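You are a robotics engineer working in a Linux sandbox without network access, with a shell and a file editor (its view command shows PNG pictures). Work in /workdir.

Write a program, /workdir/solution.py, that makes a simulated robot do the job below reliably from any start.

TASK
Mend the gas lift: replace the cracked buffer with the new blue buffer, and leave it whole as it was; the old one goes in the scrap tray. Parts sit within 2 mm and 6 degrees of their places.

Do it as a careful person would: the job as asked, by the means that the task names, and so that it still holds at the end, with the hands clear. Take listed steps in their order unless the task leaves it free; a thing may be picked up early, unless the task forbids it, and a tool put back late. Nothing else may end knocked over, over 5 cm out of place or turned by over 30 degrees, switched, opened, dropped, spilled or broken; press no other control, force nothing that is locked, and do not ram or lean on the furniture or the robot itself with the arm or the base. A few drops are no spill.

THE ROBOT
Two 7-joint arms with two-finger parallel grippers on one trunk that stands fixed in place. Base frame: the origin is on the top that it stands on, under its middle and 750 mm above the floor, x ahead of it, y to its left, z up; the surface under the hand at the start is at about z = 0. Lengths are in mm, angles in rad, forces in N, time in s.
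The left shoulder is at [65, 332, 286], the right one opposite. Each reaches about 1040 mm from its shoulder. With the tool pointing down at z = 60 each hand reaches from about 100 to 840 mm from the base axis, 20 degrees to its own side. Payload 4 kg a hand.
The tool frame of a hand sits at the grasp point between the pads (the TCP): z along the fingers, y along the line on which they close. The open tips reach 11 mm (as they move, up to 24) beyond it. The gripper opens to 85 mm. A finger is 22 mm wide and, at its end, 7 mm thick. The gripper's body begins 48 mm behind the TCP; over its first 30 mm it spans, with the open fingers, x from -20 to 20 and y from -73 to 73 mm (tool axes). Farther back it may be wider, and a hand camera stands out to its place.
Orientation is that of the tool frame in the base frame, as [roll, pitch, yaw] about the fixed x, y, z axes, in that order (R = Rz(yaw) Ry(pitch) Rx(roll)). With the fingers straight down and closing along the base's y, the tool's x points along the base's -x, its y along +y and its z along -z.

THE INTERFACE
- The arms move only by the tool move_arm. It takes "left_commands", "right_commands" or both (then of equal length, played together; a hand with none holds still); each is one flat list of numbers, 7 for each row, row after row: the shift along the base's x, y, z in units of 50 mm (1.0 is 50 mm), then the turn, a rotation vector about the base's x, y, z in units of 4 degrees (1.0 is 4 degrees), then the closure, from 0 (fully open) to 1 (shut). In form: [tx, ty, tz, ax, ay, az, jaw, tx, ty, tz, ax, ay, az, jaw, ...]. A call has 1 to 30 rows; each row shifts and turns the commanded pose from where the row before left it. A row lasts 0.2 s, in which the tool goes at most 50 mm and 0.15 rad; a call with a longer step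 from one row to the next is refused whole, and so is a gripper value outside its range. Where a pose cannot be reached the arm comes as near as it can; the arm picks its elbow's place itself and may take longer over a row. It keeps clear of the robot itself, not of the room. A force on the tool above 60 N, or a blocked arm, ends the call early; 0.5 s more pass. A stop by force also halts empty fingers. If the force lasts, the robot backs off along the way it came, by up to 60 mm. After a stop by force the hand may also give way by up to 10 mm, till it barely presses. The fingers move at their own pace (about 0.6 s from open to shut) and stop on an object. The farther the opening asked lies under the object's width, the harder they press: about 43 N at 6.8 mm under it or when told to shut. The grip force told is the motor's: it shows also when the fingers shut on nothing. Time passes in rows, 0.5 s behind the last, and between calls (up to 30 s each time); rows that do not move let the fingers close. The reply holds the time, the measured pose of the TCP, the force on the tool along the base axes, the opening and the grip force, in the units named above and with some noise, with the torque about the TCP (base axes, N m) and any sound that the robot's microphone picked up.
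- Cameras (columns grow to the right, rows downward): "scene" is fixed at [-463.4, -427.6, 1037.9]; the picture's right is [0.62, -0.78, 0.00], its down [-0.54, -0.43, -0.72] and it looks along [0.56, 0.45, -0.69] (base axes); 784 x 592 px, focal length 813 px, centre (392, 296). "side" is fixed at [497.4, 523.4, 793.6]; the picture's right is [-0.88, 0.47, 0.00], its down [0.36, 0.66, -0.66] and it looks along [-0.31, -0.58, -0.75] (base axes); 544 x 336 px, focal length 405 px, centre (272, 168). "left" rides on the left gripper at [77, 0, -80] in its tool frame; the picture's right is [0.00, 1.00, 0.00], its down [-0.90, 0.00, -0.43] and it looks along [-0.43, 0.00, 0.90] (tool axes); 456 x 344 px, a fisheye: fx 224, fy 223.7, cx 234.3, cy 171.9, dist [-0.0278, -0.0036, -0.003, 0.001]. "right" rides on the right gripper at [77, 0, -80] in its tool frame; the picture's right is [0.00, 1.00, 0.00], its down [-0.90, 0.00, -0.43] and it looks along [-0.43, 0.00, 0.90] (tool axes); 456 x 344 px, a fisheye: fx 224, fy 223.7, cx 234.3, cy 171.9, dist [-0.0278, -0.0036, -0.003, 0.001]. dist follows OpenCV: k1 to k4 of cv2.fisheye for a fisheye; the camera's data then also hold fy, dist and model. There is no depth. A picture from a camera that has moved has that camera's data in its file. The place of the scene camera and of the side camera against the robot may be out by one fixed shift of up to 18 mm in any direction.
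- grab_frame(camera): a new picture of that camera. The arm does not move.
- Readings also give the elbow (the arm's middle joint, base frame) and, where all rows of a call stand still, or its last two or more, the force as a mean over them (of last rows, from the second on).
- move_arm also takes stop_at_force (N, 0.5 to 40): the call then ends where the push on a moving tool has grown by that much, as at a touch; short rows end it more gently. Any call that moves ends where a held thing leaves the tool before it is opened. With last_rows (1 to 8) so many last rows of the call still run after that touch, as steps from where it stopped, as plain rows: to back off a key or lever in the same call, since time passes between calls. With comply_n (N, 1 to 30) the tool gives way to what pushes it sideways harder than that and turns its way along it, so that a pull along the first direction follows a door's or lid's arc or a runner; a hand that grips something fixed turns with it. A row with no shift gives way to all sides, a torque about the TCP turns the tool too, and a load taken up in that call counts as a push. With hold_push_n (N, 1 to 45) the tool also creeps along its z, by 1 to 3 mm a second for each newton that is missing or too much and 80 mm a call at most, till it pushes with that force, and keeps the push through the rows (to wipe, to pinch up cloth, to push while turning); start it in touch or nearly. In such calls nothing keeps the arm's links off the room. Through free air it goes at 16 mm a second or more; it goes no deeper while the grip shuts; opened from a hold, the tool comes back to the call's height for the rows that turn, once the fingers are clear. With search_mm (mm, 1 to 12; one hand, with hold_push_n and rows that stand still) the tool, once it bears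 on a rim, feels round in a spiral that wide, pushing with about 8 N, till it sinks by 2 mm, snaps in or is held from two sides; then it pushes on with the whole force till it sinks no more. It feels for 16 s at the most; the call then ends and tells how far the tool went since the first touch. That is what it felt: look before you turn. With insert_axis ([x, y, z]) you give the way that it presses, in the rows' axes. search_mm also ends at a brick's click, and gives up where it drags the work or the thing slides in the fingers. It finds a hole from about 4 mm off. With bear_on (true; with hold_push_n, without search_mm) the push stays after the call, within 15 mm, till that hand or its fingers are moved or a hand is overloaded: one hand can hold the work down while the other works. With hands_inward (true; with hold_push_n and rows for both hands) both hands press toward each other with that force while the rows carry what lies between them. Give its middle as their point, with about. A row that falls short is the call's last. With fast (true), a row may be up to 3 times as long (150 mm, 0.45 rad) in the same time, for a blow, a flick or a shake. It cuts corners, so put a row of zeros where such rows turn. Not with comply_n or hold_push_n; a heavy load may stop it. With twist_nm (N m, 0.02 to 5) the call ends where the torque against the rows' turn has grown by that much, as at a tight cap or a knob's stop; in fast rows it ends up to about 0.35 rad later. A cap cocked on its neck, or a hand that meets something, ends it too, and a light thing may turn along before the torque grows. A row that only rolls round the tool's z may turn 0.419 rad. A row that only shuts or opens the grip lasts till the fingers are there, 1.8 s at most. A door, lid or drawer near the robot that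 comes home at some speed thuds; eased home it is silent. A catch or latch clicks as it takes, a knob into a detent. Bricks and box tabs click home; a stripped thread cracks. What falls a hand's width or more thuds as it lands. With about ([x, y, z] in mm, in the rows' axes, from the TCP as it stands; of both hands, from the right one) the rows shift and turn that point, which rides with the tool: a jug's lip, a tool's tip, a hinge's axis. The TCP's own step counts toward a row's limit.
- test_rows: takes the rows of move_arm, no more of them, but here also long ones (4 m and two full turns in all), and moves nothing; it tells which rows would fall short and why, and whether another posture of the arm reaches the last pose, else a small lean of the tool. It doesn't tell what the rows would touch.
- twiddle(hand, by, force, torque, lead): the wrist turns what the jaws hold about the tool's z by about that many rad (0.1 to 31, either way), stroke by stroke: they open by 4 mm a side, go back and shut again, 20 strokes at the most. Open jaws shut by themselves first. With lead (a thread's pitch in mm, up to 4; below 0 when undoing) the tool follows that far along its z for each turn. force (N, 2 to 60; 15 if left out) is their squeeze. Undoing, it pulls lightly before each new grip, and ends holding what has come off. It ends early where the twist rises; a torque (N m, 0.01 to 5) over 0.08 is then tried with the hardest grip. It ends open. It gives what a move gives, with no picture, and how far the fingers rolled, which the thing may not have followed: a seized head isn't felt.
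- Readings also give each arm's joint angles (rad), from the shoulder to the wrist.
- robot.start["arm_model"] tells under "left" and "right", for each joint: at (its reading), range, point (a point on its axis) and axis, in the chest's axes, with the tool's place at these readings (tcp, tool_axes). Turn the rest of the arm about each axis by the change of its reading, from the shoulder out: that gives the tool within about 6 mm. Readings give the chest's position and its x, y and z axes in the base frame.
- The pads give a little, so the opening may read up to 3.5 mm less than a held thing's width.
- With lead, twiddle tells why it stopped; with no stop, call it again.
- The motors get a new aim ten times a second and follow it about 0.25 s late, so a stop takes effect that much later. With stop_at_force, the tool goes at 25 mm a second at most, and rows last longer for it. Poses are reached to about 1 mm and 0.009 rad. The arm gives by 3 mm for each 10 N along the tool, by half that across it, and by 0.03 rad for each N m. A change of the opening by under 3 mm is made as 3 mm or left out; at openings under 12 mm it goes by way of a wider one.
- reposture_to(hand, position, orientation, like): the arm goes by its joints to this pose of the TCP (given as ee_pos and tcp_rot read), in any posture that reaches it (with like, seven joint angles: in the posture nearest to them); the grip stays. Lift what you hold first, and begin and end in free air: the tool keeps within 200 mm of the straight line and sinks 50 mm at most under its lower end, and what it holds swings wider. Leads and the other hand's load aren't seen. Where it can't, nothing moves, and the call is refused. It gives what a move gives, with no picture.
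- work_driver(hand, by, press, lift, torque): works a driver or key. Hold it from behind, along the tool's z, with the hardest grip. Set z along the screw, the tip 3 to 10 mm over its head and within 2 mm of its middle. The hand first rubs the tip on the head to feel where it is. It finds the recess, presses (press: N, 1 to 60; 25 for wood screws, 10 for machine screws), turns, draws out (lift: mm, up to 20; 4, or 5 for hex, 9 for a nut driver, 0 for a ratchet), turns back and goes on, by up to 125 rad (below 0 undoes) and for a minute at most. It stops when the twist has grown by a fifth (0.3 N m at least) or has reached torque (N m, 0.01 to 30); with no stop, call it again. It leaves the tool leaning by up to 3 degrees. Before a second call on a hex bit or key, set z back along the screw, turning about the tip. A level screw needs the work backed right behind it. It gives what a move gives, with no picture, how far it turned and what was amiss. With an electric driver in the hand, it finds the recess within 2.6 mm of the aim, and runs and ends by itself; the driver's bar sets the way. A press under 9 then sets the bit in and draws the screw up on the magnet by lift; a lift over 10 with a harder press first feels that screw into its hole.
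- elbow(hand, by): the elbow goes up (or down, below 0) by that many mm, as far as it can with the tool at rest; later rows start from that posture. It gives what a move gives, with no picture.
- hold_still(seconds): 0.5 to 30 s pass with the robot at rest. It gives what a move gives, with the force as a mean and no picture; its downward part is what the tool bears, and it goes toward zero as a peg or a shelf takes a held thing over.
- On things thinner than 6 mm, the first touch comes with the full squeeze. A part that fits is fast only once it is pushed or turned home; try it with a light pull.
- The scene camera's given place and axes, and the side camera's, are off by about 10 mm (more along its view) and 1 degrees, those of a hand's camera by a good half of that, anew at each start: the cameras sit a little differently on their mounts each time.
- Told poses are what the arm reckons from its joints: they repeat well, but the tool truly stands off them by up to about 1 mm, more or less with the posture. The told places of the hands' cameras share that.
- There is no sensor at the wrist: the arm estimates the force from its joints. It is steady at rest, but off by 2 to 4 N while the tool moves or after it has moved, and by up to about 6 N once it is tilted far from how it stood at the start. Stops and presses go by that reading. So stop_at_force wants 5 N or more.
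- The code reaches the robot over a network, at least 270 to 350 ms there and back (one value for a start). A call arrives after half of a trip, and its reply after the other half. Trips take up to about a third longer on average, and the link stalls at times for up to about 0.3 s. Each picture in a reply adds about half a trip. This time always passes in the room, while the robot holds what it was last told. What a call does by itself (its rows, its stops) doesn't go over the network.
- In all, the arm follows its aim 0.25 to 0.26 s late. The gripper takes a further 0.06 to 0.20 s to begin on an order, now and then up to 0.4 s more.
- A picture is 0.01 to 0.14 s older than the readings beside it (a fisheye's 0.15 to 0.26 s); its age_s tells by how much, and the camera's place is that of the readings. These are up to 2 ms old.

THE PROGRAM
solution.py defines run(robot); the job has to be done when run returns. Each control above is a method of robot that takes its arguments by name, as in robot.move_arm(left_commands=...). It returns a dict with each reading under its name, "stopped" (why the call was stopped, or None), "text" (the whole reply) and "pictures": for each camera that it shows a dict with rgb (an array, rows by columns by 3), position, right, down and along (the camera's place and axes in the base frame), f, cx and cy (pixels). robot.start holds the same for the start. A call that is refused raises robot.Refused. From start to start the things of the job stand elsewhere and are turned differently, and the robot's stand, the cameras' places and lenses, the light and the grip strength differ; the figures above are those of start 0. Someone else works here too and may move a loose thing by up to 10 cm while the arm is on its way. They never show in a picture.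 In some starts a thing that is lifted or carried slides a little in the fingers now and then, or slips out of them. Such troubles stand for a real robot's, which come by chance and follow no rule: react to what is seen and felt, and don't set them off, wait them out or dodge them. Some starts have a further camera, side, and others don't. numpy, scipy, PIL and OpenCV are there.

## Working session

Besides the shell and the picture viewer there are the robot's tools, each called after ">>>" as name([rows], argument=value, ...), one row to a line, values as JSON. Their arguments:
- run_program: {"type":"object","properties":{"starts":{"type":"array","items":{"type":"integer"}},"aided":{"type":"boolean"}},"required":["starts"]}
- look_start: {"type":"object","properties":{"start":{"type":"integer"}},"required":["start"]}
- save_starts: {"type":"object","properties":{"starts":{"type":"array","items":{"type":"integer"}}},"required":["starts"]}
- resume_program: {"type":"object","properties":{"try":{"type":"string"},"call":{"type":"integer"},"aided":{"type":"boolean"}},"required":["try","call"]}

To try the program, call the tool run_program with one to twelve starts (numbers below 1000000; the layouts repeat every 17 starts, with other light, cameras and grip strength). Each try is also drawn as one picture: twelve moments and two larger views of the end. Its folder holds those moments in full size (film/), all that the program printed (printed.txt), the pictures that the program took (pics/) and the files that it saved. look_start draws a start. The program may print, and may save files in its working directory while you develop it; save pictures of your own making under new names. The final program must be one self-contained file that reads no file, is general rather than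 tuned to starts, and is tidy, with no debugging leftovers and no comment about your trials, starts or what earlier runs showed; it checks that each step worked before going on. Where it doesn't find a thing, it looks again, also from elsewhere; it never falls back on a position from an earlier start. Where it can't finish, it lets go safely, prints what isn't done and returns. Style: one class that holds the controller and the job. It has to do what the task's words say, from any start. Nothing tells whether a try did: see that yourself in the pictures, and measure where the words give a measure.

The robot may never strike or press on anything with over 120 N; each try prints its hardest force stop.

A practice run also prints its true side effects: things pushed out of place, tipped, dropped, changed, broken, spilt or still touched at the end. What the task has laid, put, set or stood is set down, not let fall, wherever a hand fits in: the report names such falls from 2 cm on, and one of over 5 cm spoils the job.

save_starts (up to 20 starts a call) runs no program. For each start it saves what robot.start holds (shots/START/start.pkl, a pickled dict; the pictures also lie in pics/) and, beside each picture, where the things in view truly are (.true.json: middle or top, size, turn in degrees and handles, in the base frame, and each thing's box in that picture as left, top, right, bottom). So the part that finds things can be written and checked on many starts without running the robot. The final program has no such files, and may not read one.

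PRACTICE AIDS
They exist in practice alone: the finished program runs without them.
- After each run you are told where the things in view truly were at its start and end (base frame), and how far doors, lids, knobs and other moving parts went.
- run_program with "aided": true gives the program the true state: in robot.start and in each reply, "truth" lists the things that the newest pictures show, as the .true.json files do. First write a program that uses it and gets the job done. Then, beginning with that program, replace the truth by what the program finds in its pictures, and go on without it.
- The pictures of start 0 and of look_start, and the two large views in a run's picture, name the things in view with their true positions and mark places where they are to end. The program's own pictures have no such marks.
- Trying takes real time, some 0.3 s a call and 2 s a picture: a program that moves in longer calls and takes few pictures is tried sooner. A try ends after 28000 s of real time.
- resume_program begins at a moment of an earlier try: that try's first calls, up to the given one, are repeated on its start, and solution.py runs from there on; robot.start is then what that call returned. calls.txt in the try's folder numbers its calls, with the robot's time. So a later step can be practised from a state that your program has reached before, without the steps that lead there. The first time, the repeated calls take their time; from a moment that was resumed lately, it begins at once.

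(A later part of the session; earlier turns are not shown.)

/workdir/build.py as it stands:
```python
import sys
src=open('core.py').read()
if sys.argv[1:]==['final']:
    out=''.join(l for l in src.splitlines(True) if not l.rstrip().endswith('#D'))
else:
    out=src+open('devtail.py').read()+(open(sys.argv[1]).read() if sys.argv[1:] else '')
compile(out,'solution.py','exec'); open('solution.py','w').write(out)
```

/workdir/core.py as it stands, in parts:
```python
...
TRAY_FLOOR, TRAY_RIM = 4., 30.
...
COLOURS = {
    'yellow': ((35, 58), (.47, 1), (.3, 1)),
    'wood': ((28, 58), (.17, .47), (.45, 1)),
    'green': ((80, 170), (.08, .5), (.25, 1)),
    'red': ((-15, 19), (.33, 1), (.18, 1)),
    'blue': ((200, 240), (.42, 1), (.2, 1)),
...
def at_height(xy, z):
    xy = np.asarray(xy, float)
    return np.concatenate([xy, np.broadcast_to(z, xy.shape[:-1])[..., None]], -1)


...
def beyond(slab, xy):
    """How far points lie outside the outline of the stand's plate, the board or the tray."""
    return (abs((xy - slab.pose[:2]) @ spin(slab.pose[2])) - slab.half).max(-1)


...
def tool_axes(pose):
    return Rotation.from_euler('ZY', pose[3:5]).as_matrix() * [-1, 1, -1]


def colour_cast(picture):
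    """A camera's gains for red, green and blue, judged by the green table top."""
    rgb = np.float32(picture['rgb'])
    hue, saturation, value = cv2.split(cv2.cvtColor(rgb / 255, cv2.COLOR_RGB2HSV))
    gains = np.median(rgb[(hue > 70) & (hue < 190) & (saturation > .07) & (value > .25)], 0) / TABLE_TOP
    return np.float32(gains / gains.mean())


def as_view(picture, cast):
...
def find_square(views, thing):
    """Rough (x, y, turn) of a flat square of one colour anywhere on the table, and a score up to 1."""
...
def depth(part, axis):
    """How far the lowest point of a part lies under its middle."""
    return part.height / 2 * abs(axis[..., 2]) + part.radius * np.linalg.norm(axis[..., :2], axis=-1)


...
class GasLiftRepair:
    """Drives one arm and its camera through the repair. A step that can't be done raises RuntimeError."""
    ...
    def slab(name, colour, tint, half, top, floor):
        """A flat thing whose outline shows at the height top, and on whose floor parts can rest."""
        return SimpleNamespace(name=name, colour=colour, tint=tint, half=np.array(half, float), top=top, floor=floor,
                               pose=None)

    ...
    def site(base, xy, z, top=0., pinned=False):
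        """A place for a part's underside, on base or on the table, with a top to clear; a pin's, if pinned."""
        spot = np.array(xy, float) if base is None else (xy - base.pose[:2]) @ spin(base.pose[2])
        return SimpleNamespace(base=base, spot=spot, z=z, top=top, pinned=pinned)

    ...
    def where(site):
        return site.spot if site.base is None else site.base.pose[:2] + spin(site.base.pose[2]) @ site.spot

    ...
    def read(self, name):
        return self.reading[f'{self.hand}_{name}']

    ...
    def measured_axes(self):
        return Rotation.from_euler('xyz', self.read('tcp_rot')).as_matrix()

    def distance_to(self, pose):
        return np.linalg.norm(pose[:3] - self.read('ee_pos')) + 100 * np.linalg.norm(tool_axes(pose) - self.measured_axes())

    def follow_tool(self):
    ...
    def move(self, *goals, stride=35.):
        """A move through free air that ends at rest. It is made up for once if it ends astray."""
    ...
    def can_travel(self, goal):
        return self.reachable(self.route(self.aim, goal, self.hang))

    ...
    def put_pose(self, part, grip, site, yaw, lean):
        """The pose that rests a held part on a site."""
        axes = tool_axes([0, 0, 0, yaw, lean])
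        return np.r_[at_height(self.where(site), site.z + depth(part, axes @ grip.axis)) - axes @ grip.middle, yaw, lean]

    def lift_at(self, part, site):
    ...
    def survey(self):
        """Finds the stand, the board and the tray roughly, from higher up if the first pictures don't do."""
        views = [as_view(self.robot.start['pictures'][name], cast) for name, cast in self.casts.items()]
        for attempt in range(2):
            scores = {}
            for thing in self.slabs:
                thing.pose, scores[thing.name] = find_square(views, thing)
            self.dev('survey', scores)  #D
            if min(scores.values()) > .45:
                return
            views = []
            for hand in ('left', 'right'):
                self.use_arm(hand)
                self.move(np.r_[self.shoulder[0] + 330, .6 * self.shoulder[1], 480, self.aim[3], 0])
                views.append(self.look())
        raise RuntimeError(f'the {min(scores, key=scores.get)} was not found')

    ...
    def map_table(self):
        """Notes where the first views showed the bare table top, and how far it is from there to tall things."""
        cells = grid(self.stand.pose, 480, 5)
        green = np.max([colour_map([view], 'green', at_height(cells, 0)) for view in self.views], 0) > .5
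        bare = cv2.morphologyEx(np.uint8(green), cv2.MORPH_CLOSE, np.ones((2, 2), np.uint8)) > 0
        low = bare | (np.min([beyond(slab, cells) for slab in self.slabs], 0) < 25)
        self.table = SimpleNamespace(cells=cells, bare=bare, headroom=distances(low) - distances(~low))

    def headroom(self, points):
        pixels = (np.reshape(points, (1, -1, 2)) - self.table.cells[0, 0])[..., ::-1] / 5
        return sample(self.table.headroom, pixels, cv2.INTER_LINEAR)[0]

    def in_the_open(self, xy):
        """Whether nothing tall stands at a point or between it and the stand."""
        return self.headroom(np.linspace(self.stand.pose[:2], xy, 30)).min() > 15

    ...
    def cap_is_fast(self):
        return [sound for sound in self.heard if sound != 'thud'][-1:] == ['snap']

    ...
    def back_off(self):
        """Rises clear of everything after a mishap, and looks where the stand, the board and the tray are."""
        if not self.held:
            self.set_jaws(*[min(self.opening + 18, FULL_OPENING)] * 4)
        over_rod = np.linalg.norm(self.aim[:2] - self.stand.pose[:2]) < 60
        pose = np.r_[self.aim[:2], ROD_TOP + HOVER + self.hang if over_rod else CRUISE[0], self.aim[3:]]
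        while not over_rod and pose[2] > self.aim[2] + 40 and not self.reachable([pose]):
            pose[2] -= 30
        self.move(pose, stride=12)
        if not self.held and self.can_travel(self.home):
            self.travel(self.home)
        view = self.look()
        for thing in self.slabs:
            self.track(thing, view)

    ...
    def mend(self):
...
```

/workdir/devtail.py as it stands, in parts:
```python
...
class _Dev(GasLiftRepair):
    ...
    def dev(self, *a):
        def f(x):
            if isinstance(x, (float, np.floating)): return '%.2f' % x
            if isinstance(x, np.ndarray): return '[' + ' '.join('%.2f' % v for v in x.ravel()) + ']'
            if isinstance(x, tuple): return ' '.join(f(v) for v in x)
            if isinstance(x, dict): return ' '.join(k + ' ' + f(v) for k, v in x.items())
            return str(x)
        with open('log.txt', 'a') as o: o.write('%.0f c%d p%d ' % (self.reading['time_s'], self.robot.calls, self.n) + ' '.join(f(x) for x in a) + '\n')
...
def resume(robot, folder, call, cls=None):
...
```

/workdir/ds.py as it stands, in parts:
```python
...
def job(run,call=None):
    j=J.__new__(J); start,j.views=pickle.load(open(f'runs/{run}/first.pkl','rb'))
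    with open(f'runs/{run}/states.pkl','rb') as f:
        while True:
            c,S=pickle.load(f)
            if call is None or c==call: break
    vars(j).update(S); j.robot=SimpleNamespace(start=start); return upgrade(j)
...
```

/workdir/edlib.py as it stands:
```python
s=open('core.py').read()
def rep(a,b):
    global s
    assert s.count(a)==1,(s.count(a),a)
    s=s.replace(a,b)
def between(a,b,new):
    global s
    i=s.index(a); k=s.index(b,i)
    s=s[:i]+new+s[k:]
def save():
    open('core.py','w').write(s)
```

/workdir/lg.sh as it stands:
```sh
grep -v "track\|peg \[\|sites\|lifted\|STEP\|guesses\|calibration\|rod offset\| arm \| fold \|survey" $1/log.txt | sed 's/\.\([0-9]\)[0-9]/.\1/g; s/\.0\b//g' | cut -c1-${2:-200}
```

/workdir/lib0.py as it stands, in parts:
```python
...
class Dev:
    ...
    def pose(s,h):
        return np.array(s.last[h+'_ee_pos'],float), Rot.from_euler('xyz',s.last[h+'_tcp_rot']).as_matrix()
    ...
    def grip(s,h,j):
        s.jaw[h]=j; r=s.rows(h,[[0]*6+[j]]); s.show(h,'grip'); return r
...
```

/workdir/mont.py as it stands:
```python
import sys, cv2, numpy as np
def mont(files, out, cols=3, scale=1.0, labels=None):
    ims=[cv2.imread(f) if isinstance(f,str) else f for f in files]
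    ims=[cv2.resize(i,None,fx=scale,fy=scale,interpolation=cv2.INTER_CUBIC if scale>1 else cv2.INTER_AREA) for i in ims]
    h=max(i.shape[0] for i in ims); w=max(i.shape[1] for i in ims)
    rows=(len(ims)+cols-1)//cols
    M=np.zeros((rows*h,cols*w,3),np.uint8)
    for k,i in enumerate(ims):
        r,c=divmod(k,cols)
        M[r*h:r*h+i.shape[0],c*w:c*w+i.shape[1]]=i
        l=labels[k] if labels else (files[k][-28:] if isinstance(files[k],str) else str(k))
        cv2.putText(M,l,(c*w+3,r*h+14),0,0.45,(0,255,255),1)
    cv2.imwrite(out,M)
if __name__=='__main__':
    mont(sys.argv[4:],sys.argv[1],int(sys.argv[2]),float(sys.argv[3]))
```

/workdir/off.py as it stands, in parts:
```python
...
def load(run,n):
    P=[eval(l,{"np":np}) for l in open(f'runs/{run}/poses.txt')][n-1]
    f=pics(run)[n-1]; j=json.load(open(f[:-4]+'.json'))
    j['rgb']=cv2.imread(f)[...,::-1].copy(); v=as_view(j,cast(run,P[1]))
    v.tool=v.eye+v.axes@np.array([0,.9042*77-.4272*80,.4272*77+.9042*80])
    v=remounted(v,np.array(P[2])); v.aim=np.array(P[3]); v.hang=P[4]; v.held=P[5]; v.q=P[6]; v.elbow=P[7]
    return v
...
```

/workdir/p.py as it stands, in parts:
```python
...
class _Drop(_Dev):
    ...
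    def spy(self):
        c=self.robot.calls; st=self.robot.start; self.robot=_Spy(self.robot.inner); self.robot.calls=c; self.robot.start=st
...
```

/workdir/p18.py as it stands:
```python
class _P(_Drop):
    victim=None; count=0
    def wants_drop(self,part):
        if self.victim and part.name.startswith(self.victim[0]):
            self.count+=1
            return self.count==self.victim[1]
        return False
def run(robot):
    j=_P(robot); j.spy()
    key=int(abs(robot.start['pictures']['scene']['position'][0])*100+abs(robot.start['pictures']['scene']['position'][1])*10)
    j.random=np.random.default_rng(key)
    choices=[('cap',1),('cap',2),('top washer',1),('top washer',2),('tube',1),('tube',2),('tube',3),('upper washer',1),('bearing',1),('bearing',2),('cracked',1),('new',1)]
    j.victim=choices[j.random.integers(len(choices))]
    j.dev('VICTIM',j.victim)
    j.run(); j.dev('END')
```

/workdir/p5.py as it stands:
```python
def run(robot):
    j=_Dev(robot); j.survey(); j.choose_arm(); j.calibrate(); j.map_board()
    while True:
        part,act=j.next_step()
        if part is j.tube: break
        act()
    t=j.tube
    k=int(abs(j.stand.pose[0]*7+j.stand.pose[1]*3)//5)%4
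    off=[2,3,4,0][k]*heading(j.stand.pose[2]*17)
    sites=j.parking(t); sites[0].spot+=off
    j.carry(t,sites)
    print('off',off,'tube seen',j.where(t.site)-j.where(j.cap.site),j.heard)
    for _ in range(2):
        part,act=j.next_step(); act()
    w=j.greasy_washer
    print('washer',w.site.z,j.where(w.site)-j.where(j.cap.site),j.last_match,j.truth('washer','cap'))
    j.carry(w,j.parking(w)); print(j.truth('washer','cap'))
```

```bash
cd /workdir && cat > e2.py <<'EOF'
from edlib import *
rep("""        self.move(pose, stride=12)
        if not self.held and self.can_travel(self.home):""", """        if pose[2] > self.aim[2]:
            self.move(pose, stride=12)
        if not self.held and self.can_travel(self.home):""")
rep("""        return np.linalg.norm(pose[:3] - self.read('ee_pos')) + 100 * np.linalg.norm(tool_axes(pose) - self.measured_axes())
""", """        turn = np.linalg.norm(tool_axes(pose) - self.measured_axes())
        return np.linalg.norm(pose[:3] - self.read('ee_pos')) + 100 * turn
""")
rep("""        return np.r_[at_height(self.where(site), site.z + depth(part, axes @ grip.axis)) - axes @ grip.middle, yaw, lean]
""", """        middle = at_height(self.where(site), site.z + depth(part, axes @ grip.axis))
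        return np.r_[middle - axes @ grip.middle, yaw, lean]
""")
save()
EOF
python3 e2.py && cat ds.py && cat off.py | head -40 && cat t29.py | head -30 && grep -n STEP runs/056_start16/log.txt | tail -12 && grep -n "STEP\|DROP\|MISHAP" runs/056_start1/log.txt | head -30; grep -n "STEP\|DROP\|MISHAP" runs/056_start4/log.txt | head -40
```

```text
import json,pickle,re,functools
from off import *
STARTS=(0,1,2,3,4,5,7,8,10,12,15)
KIND={'blue buffer':'new buffer','cracked buffer':'cracked buffer','retaining cap':'cap','outer tube':'tube','ball bearing':'bearing','thrust washer':'top washer'}
src=open('devtail.py').read(); exec(src[src.index('def upgrade'):])
class J(GasLiftRepair):
    def dev(self,*a): pass
def job(run,call=None):
    j=J.__new__(J); start,j.views=pickle.load(open(f'runs/{run}/first.pkl','rb'))
    with open(f'runs/{run}/states.pkl','rb') as f:
        while True:
            c,S=pickle.load(f)
            if call is None or c==call: break
    vars(j).update(S); j.robot=SimpleNamespace(start=start); return upgrade(j)
def items(s):
    run=f'033_start{s}'; L=open(f'runs/{run}/log.txt').read(); out=[]
    for t in json.load(open(f'runs/{run}/truth.json')):
        ps=[int(m[0]) for m in re.findall(r'p(\d+) NEAR (.*?) \[(.*?)\]',L) if m[1]==t['name'] and np.allclose(np.array(m[2].split(),float),t['centre'])]
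        out.append((t,ps))
    return run,[int(p) for p in re.findall(r'p(\d+) FAR',L)],out
import glob, json, importlib.util, numpy as np, cv2, ast
from mont import mont
np.set_printoptions(precision=2, suppress=True, linewidth=200)
from core import *
def pics(run):
    F=sorted((f for f in glob.glob(f'runs/{run}/pics/*.png') if not f.split('/')[-1].startswith('000')),key=lambda f:int(f.split('/')[-1].split('_')[0]))
    return F
import functools
@functools.lru_cache(None)
def cast(run,cam): return colour_cast({'rgb':cv2.imread(f'runs/{run}/pics/000_{cam}.png')[...,::-1]})
def parts(): return {n:GasLiftRepair.part(n,*d) for n,d in PARTS.items()}
def load(run,n):
    P=[eval(l,{"np":np}) for l in open(f'runs/{run}/poses.txt')][n-1]
    f=pics(run)[n-1]; j=json.load(open(f[:-4]+'.json'))
    j['rgb']=cv2.imread(f)[...,::-1].copy(); v=as_view(j,cast(run,P[1]))
    v.tool=v.eye+v.axes@np.array([0,.9042*77-.4272*80,.4272*77+.9042*80])
    v=remounted(v,np.array(P[2])); v.aim=np.array(P[3]); v.hang=P[4]; v.held=P[5]; v.q=P[6]; v.elbow=P[7]
    return v
def crop(v,X,half=45,k=4,pts=None):
    im=cv2.resize(np.uint8(v.rgb.clip(0,255))[...,::-1],None,fx=k,fy=k,interpolation=cv2.INTER_CUBIC)
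    if pts is not None:
        for a in project(v,pts): cv2.circle(im,tuple(((a+.5)*k-.5).round().astype(int)),1,(255,0,255),-1)
    im=cv2.copyMakeBorder(im,*[half*k]*4,cv2.BORDER_CONSTANT)
    x,y=(project(v,np.array(X,float))*k).astype(int); return im[max(y,0):y+2*half*k,max(x,0):x+2*half*k].copy()
def circ(xy,z,rims,n=32):
    return np.concatenate([at_height(np.array(xy)+r*heading(np.linspace(0,2*np.pi,n,endpoint=False)),z+h) for r,h,_ in rims])
import re,pickle,glob,sys
from ds import *
def state(run,call):
    S=None
    with open(f'runs/{run}/states.pkl','rb') as f:
        try:
            while True:
                c,s=pickle.load(f)
                if c>call: break
                S=s
        except EOFError: pass
    return S
P=parts(); t=P['tube']
for s in range(31,43):
    run=f'047_start{s}'; out=[]
    for l in open(f'runs/{run}/log.txt'):
        k=re.search(r'c(\d+) p(\d+) sight tube (\S+) \[(.*)\] (\S+) (\S+)',l)
        if not k: continue
        v=load(run,int(k[2])); z=65. if k[3]=='seat' else float(k[3])
        xy,score=match_rims(v,v.tool[:2],z,t.rims,18)
        out.append('%.2f/%.2f'%(score,openness(v,t,at_height(xy,z+63.5),UP)))
    print(s,*out)
262:660 c380 p75 STEP cap
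266:670 c386 p76 STEP cap
317:752 c451 p90 STEP cap
321:761 c457 p91 STEP cap
377:857 c534 p106 STEP cap
380:860 c537 p107 STEP cap
383:863 c540 p108 STEP cap
386:866 c543 p109 STEP cap
389:869 c546 p110 STEP cap
392:873 c549 p111 STEP cap
395:876 c552 p112 STEP cap
398:879 c555 p113 STEP cap
18:50 c35 p8 STEP cap
31:84 c52 p11 STEP top washer
38:108 c63 p12 DROP top washer [330.78 -287.66 73.50 -0.00 0.00]
39:108 c63 p12 MISHAP the top washer slipped out of the fingers 19.30 [330.78 -287.66 73.50 -0.00 0.00]
40:108 c64 p13 STEP top washer
44:120 c71 p14 STEP top washer
71:156 c99 p21 STEP top washer
83:194 c118 p24 STEP tube
96:237 c137 p27 STEP tube
102:266 c157 p32 STEP tube
111:312 c178 p34 STEP tube
117:349 c200 p39 STEP tube
121:364 c208 p40 MISHAP the tube was not gripped 41.90 [160.72 -104.40 55.17 0.74 0.00]
122:364 c209 p41 STEP tube
126:378 c216 p42 STEP tube
132:410 c237 p47 STEP tube
136:432 c246 p48 MISHAP the tube was not gripped 46.10 [159.92 -108.39 51.13 0.72 0.00]
137:432 c247 p49 STEP tube
141:445 c254 p50 STEP tube
147:483 c276 p55 STEP tube
155:526 c295 p57 STEP tube
158:534 c299 p58 STEP upper washer
210:602 c353 p71 STEP upper washer
214:619 c359 p72 MISHAP the upper washer is not where it was 37.60 [396.70 95.20 41.78 3.87 -0.30]
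215:619 c360 p73 STEP upper washer
219:638 c368 p74 STEP upper washer
241:672 c392 p80 STEP upper washer
245:689 c398 p81 MISHAP the upper washer is not where it was 36.40 [397.21 93.75 40.10 3.87 -0.30]
246:689 c399 p82 STEP upper washer
250:708 c407 p83 STEP upper washer
18:48 c34 p8 STEP cap
31:84 c51 p11 STEP top washer
43:119 c68 p14 STEP tube
50:154 c80 p15 DROP tube [580.90 -345.39 355.00 1.30 0.00]
51:154 c80 p15 MISHAP the tube slipped out of the fingers 43.60 [580.90 -345.39 250.00 1.30 0.00]
52:154 c81 p16 STEP tube
56:163 c87 p17 STEP tube
88:220 c142 p27 MISHAP a place to look at is out of reach 85.20 [622.91 -376.98 110.82 4.30 0.00]
89:220 c143 p28 STEP tube
93:241 c151 p29 STEP tube
125:302 c207 p40 STEP tube
133:344 c227 p42 STEP tube
139:378 c249 p47 STEP tube
152:423 c274 p49 STEP tube
155:430 c278 p50 STEP tube
165:462 c295 p53 STEP upper washer
180:483 c311 p57 STEP upper washer
189:531 c329 p59 MISHAP the upper washer slipped out of the fingers 20.00 [482.76 -347.90 45.40 1.30 -0.15]
190:531 c330 p60 STEP upper washer
194:543 c337 p61 STEP upper washer
198:549 c341 p62 STEP bearing on the lower washer
211:586 c360 p66 STEP cracked buffer
219:609 c371 p67 MISHAP the cracked buffer slipped out of the fingers 15.20 [225.30 -125.70 265.10 1.65 0.00]
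220:609 c372 p68 STEP cracked buffer
224:617 c378 p69 STEP cracked buffer
236:651 c402 p75 STEP cracked buffer
247:703 c426 p77 STEP cracked buffer
250:715 c434 p79 STEP cracked buffer
260:750 c451 p82 STEP new buffer
275:792 c469 p85 STEP bearing on the lower washer
287:828 c486 p88 STEP upper washer
300:862 c503 p91 STEP tube
311:907 c521 p94 STEP top washer
323:941 c538 p97 STEP cap
328:948 c542 p98 MISHAP the cap is not where it was 31.20 [581.95 -345.40 73.50 1.30 0.00]
329:948 c543 p99 STEP cap
333:961 c550 p100 STEP cap
354:1006 c581 p107 MISHAP the arm stopped: stopped in row 16 (right hand): the force on the tool passed its limit at 60 N (the readings are from after the stop); the commanded pose is now the measured one 85.20 [730.90 -133.28 142.60 1.30 0.00]
355:1006 c582 p108 STEP cap
361:1018 c591 p109 STEP cap
```

```bash
cd /workdir && cat > t33.py <<'EOF'
from ds import *
import re
ims=[]
for s in (1,2,3,4,6,7,9,10,11,13,14,16):
    run=f'056_start{s}'; j=job(run)
    c=j.table.cells[::2,::2]
    ok=np.array([[j.in_the_open(xy) for xy in row] for row in c])
    old=j.table.headroom[::2,::2]>15
    im=np.zeros(ok.shape+(3,),np.uint8); im[j.table.bare[::2,::2]]=(60,60,60); im[old]=(0,0,200); im[ok]=(0,160,0)
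    for sl,col in zip(j.slabs,((0,220,220),(150,200,220),(120,120,255))): im[beyond(sl,c)<0]=col
    im=cv2.resize(im[::-1,::-1],None,fx=3,fy=3,interpolation=cv2.INTER_NEAREST); cv2.putText(im,str(s),(5,20),0,.7,(255,255,255),2); ims.append(im)
    print(s,ok.sum(),old.sum())
cv2.imwrite('v/open.png',np.vstack([np.hstack(ims[i:i+4]) for i in (0,4,8)]))
EOF
python3 t33.py
```

```text
1 4543 5146
2 4081 4668
3 4981 5264
4 4613 5147
6 4740 5287
7 4230 4781
9 4514 5245
10 4894 5126
11 4691 5258
13 4511 4725
14 4958 5346
16 4856 4922
```

View /workdir/v/open.png

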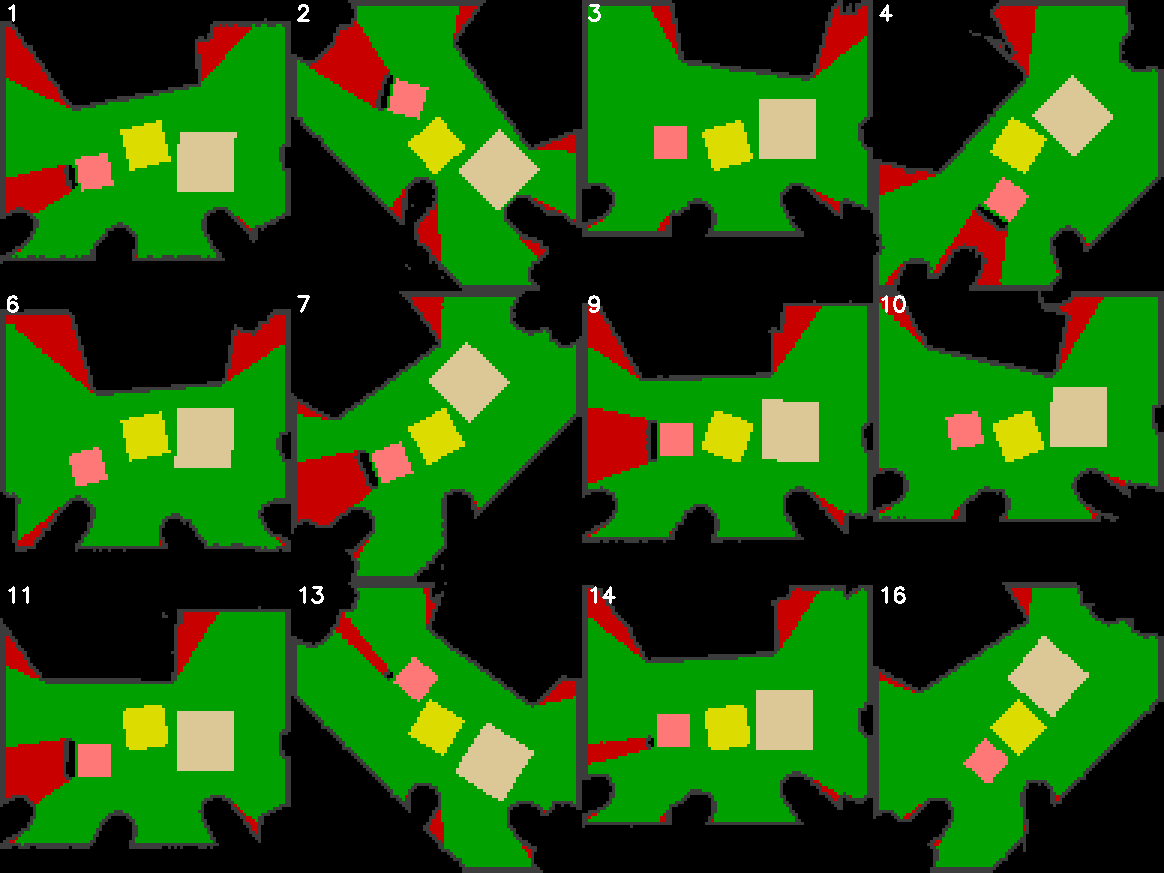

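```bash
cd /workdir && cat > e3.py <<'EOF'
from edlib import *
rep("low = bare | (np.min([beyond(slab, cells) for slab in self.slabs], 0) < 25)", "low = bare | np.any([beyond(slab, cells) < max(25, 2.5 * slab.top - 5) for slab in self.slabs], 0)")
save()
EOF
python3 e3.py && python3 t33.py
```

```text
1 4810 5171
2 4498 4710
3 4981 5264
4 4886 5188
6 4741 5288
7 4723 4833
9 4962 5292
10 4894 5126
11 5081 5310
13 4619 4733
14 5075 5357
16 4856 4922
```

View /workdir/v/open.png

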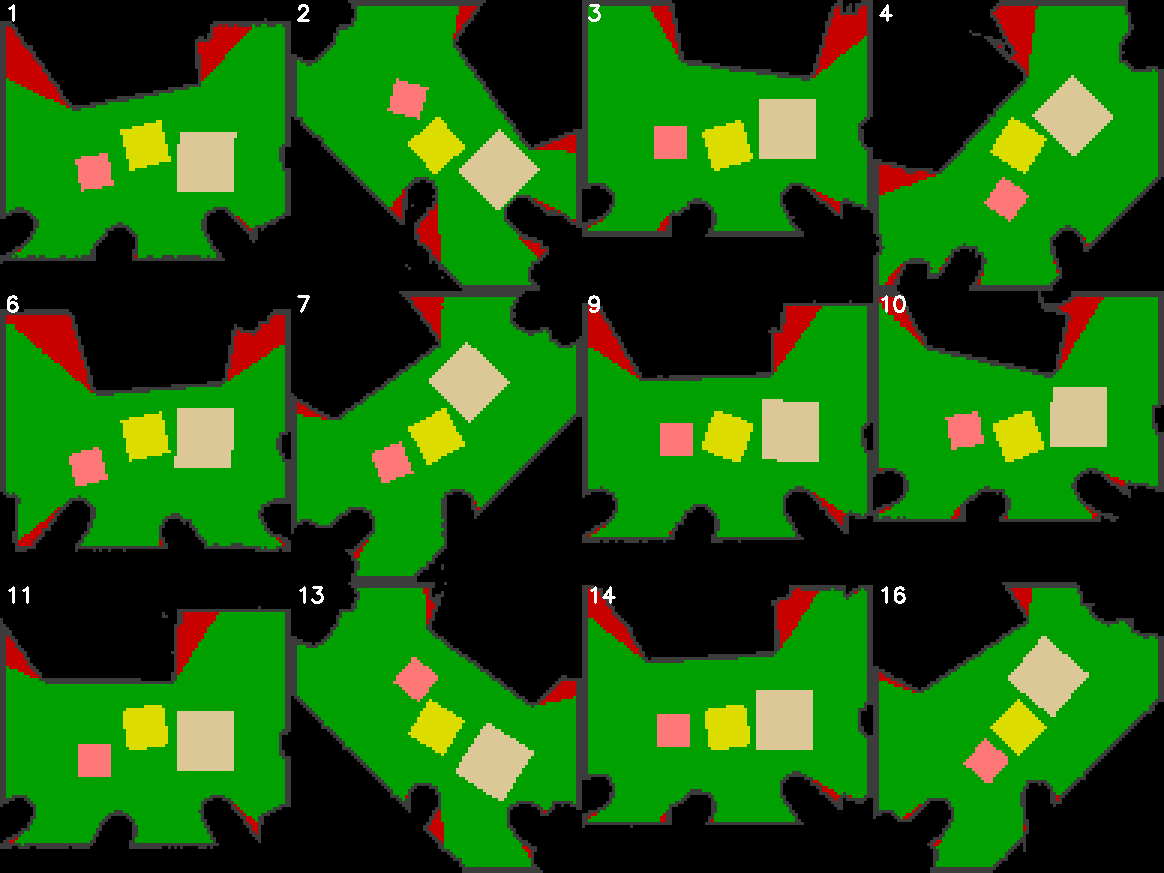

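```bash
cd /workdir && ls shots | head -50 | tr '\n' ' '; cat > t34.py <<'EOF'
from off import *
import glob
for run in sorted(glob.glob('runs/056_start*'))+sorted(glob.glob('runs/047_start*')):
    views=[]
    for cam in ('left','right','scene'):
        j=json.load(open(f'{run}/pics/000_{cam}.json')); j['rgb']=cv2.imread(f'{run}/pics/000_{cam}.png')[...,::-1].copy(); views.append(as_view(j,colour_cast(j)))
    tray=GasLiftRepair.slab('scrap tray', 'red', (1, -1, 0), (55, 55), 20., TRAY_FLOOR)
    out=[]
    for hi in (13,19):
        COLOURS['red']=((-15,hi),)+COLOURS['red'][1:]
        p,s=find_square(views,tray); out.append((p.round(1).tolist(),round(float(s),2)))
    print(run,out)
EOF
python3 t34.py; grep -n STEP runs/056_start16/log.txt | sed -n 14,20p; cat > p19.py <<'EOF'
def run(robot):
    j=resume(robot,'056_start16',242,_P); j.spy(); j.victim=None; j.map_table()
    try: j.mend()
    except RuntimeError as e: print(e)
    j.dev('END')
EOF
sed -n '1,/^def run/p' p18.py | sed '$d' > p18h.py; cat pdrop.py p18h.py p19.py > p.py; python3 build.py p.py
```

```text
0 1 10 11 12 13 14 15 16 2 3 4 5 6 7 8 9 runs/056_start1 [([238.0, 88.0, 0.2], 0.89), ([238.0, 88.0, 0.2], 0.89)]
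runs/056_start10 [([246.0, 92.0, 0.2], 0.94), ([246.0, 92.0, 0.2], 0.94)]
runs/056_start11 [([234.0, 88.0, 0.0], 0.76), ([234.0, 84.0, 0.0], 0.75)]
runs/056_start13 [([462.0, 364.0, 0.9], 0.94), ([462.0, 364.0, 0.9], 0.93)]
runs/056_start14 [([254.0, 84.0, 0.0], 0.88), ([258.0, 80.0, 0.0], 0.87)]
runs/056_start16 [([174.0, -160.0, 0.9], 0.86), ([174.0, -160.0, 0.9], 0.85)]
runs/056_start2 [([378.0, 384.0, 1.3], 0.95), ([378.0, 384.0, 1.3], 0.94)]
runs/056_start3 [([258.0, 96.0, 0.0], 1.0), ([258.0, 96.0, 0.0], 0.99)]
runs/056_start4 [([210.0, -128.0, 1.0], 0.93), ([210.0, -128.0, 1.0], 0.93)]
runs/056_start6 [([218.0, 300.0, 0.3], 0.83), ([218.0, 300.0, 0.3], 0.83)]
runs/056_start7 [([206.0, -108.0, 0.3], 0.88), ([206.0, -108.0, 0.3], 0.87)]
runs/056_start9 [([278.0, 84.0, 0.0], 0.79), ([282.0, 84.0, 0.0], 0.79)]
runs/047_start31 [([262.0, 76.0, 1.4], 0.98), ([262.0, 76.0, 1.4], 0.98)]
runs/047_start32 [([210.0, 244.0, 0.2], 0.91), ([210.0, 244.0, 0.2], 0.91)]
runs/047_start33 [([182.0, -164.0, 0.9], 0.76), ([186.0, -164.0, 0.9], 0.75)]
runs/047_start34 [([194.0, 232.0, 1.2], 0.93), ([194.0, 232.0, 1.2], 0.93)]
runs/047_start35 [([230.0, 88.0, 0.2], 0.92), ([230.0, 88.0, 0.2], 0.91)]
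runs/047_start36 [([378.0, 380.0, 1.3], 0.97), ([378.0, 380.0, 1.3], 0.97)]
runs/047_start37 [([258.0, 96.0, 0.0], 0.8), ([258.0, 96.0, 0.0], 0.8)]
runs/047_start38 [([202.0, -124.0, 1.0], 0.91), ([202.0, -124.0, 1.0], 0.91)]
runs/047_start39 [([274.0, 276.0, 0.0], 0.9), ([274.0, 276.0, 0.0], 0.9)]
runs/047_start40 [([222.0, 288.0, 0.3], 0.92), ([222.0, 288.0, 0.3], 0.91)]
runs/047_start41 [([206.0, -92.0, 0.4], 0.76), ([206.0, -92.0, 0.4], 0.76)]
runs/047_start42 [([210.0, 288.0, 0.0], 0.85), ([210.0, 292.0, 0.0], 0.85)]
161:493 c242 p45 STEP cap
165:500 c248 p46 STEP cap
211:575 c311 p60 STEP cap
215:584 c317 p61 STEP cap
262:660 c380 p75 STEP cap
266:670 c386 p76 STEP cap
317:752 c451 p90 STEP cap
```

>>> resume_program(try="056_start16", call=242, aided=true)

```text
start 16: the program ran to its end; ended at 772 s after 139 calls; force stops 0; side effects: none; picture: runs/057_start16/film.png
truly, at the start (base frame, mm): gas lift stand middle [289.0, -266.0, 105.0], turned -45.0 degrees; blue buffer middle [487.0, -374.0, 18.0], turned 91.0 degrees; outer tube middle [289.0, -266.0, 130.0], turned -45.0 degrees; thrust washer middle [289.0, -266.0, 197.0], turned -45.0 degrees; retaining cap middle [289.0, -266.0, 206.0], turned -45.0 degrees; scrap top [176.0, -171.0, 4.0], turned -43.0 degrees; gas lift leaflet middle [604.0, -70.0, 133.0], turned -56.0 degrees; peg board middle [457.0, -365.0, 13.0], turned -41.0 degrees
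truly, at the end (base frame, mm): gas lift stand middle [289.0, -266.0, 105.0], turned -45.0 degrees; blue buffer middle [288.0, -266.0, 171.0], turned 54.0 degrees; outer tube middle [289.0, -265.0, 130.0], turned -34.0 degrees; thrust washer middle [288.0, -266.0, 197.0], turned -38.0 degrees; retaining cap middle [289.0, -266.0, 206.0], turned -175.0 degrees; cracked buffer middle [174.0, -175.0, 13.0], turned -30.0 degrees; scrap top [176.0, -171.0, 4.0], turned -43.0 degrees; scrap tray middle [176.0, -171.0, 15.0], turned -43.0 degrees; peg board middle [457.0, -365.0, 13.0], turned -41.0 degrees; gas lift leaflet middle [604.0, -70.0, 133.0], turned -56.0 degrees
Trying again because the arm did not get to where it was sent.
```

```bash
cd /workdir && sh lg.sh runs/057_start16 170; grep -n STEP runs/056_start1/log.txt | sed -n 5,8p
```

```text
497 c246 p1 sight cap seat [0.8 0.6] 0.1 0
497 c246 p1 not seen
497 c246 p1 EXAM cap [287.1 -265.9] -> None TRUE [([311, -304, 24], 90)]
507 c254 p3 shape cap [0 0] [470.2 -466.2 16] [-0 -0 1]
507 c254 p3 EXAM cap [464.8 -458.9] -> None TRUE [([311, -304, 24], 90)]
526 c266 p6 shape cap [0.4 0.5] [309.8 -302.9 24] [0.5 0.8 0]
549 c276 p8 openness 0.9 1.1
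549 c276 p8 EXAM cap [310.1 -301.2] -> [309.8 -302.9 24] [0.5 0.8 0] TRUE [([311, -304, 24], 90)]
549 c277 p8 plan cap 18 [314.6 -305.7 42.1 2.6 -0.3] [385.3 -131 28.1 1.2 -0.3]
562 c280 p8 ASTRAY [0 1 13.1 0 0]
564 c281 p8 ASTRAY [2.1 -3.9 -12.6 0 0]
577 c289 p10 plan cap 19.3 [314.6 -305.5 42.1 2.6 -0.3] [385.3 -131 28.1 1.2 -0.3]
596 c296 p11 grip cap 13.6 23.4 [8.1, -7.9, 6] [3.2 -1.1 0.7] [0, np.float64(0.282198017522905)]
608 c300 p11 ASTRAY [-2.6 3.4 2.2 0 0]
620 c305 p12 touch [4.4]
621 c306 p12 touch [4.4]
636 c316 p14 shape cap [0.4 0.6] [386.6 -114.2 10] [0.9 -0.1 0]
653 c325 p16 openness 0.8 0.9
653 c325 p16 EXAM cap [386.9 -125.6] -> [386.6 -114.2 10] [0.9 -0.1 0] TRUE [([388, -115, 10], 90)]
653 c326 p16 plan cap 5.1 [395.5 -116 28 2.9 -0.6] [292.9 -63 24.1 2.9 0.6]
674 c333 p17 grip cap 19.2 26.7 [0.6, 1.3, 2.2] [0.3 0.4 0.2] [0, np.float64(0.282198017522905)]
698 c341 p18 touch [2.1]
700 c342 p18 touch [2.1]
718 c353 p20 shape cap [0.6 0.5] [305.7 -64.8 7] [-0 -0 1]
718 c353 p20 openness 0.7 1
718 c353 p20 EXAM cap [306.9 -65.6] -> [305.7 -64.8 7] [-0 -0 1] TRUE [([307, -65, 7], 0)]
718 c354 p20 plan cap 0 [305.7 -64.8 26.5 1.7 0] [286.8 -265.7 225.5 1.7 0]
723 c357 p21 sight cap 0 [0.4 -0.5] 0.4 1
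731 c360 p21 grip cap 19.9 26 [1.4, 1.3, 1.8] [0 0 -0] [0, np.float64(0.282198017522905)]
741 c365 p22 in hand cap -1.1 0.4 0.2 19.9
746 c367 p22 touch [-0.8 9.2]
746 c367 p22 down 0 9.2 -0.8 [0.8, 0.4, 0.9]
749 c368 p22 TEXT the right tool went since the first touch: [0.2, -1.4, -7.7]
749 c368 p22 TEXT stopped in row 2 (right hand): it sank and bears again, or is held from two sides; the commanded pose is now the measured one
749 c368 p22 down 1 1.1 -8.9 [0.2, 0.7, 1.2]
754 c371 p23 sight cap seat [0.4 0.4] 0.4 1
761 c376 p24 touch [0.6 -0.4]
761 c376 p24 cap top 0.6
764 c377 p24 TEXT heard: snap
764 c377 p24 pressed -26.1 [-9.5, -2, 43.5]
766 c378 p24 ASTRAY [0 0 9.4 0 0]
771 c381 p24 END
71:156 c99 p21 STEP top washer
83:194 c118 p24 STEP tube
96:237 c137 p27 STEP tube
102:266 c157 p32 STEP tube
```

```bash
cd /workdir && sed -i "s/'056_start16',242/'056_start1',118/" p19.py && cat pdrop.py p18h.py p19.py > p.py; python3 build.py p.py
```

```text
(no output)
```

>>> resume_program(try="056_start1", call=118, aided=true)

```text
start 1: the program ran to its end; ended at 749 s after 275 calls; force stops 0; side effects: none; picture: runs/058_start1/film.png
truly, at the start (base frame, mm): gas lift stand middle [327.0, -82.0, 105.0], turned -76.0 degrees; blue buffer middle [294.0, -322.0, 18.0], turned -61.0 degrees; outer tube middle [327.0, -82.0, 130.0], turned -76.0 degrees; thrust washer middle [327.0, -82.0, 197.0], turned -76.0 degrees; retaining cap middle [327.0, -82.0, 206.0], turned -76.0 degrees; scrap top [229.0, 87.0, 4.0], turned -78.0 degrees
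truly, at the end (base frame, mm): gas lift stand middle [327.0, -82.0, 105.0], turned -76.0 degrees; blue buffer middle [327.0, -82.0, 171.0], turned -61.0 degrees; outer tube middle [326.0, -82.0, 130.0], turned -75.0 degrees; thrust washer middle [326.0, -82.0, 197.0], turned 137.0 degrees; retaining cap middle [327.0, -82.0, 206.0], turned -115.0 degrees; cracked buffer middle [222.0, 84.0, 13.0], turned -75.0 degrees; scrap top [229.0, 87.0, 4.0], turned -78.0 degrees; gas lift leaflet middle [583.0, -39.0, 133.0], turned -79.0 degrees; scrap tray middle [229.0, 87.0, 15.0], turned -78.0 degrees; peg board middle [275.0, -291.0, 13.0], turned -92.0 degrees
Trying again because the tube did not come down on free ground.
Trying again because the upper washer slipped out of the fingers.
Trying again because the cap is not where it was.
```

```bash
cd /workdir && cp core.py core_v9.py && python3 build.py final && awk 'length>120 {print FILENAME": "FNR": "length}' solution.py; wc -l solution.py; grep -n "dev\|#D" solution.py | head; python3 - <<'EOF'
import ast,re,collections
src=open('solution.py').read(); t=ast.parse(src)
names=collections.Counter(re.findall(r'[A-Za-z_]\w*',src))
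for n in ast.walk(t):
    if isinstance(n,ast.FunctionDef):
        if names[n.name]<2: print('unused def',n.name)
        loads={x.id for x in ast.walk(n) if isinstance(x,ast.Name) and isinstance(x.ctx,ast.Load)}
        for x in ast.walk(n):
            if isinstance(x,ast.Name) and isinstance(x.ctx,ast.Store) and x.id not in loads and x.id!='_': print('unused local',n.name,x.id)
        for a in n.args.args:
            if a.arg not in loads: print('unused arg',n.name,a.arg)
for n in t.body:
    if isinstance(n,ast.Assign):
        for x in ast.walk(n.targets[0]):
            if isinstance(x,ast.Name) and names[x.id]<2: print('unused const',x.id)
EOF
cat build.py
```

```text
1388 solution.py
unused def __init__
unused local survey attempt
unused local track attempt
unused local press_cap attempt
import sys
src=open('core.py').read()
if sys.argv[1:]==['final']:
    out=''.join(l for l in src.splitlines(True) if not l.rstrip().endswith('#D'))
else:
    out=src+open('devtail.py').read()+(open(sys.argv[1]).read() if sys.argv[1:] else '')
compile(out,'solution.py','exec'); open('solution.py','w').write(out)
```

```bash
cd /workdir && cat > e4.py <<'EOF'
from edlib import *
rep("""        for attempt in range(2):
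            scores = {}""", """        for _ in range(2):
            scores = {}""")
rep("""        for attempt in range(2):
            pose, share""", """        for _ in range(2):
            pose, share""")
rep("""        for attempt in range(2):
            if not self.cap_is_fast() and""", """        for _ in range(2):
            if not self.cap_is_fast() and""")
save()
EOF
python3 e4.py && python3 build.py
```

```text
(no output)
```

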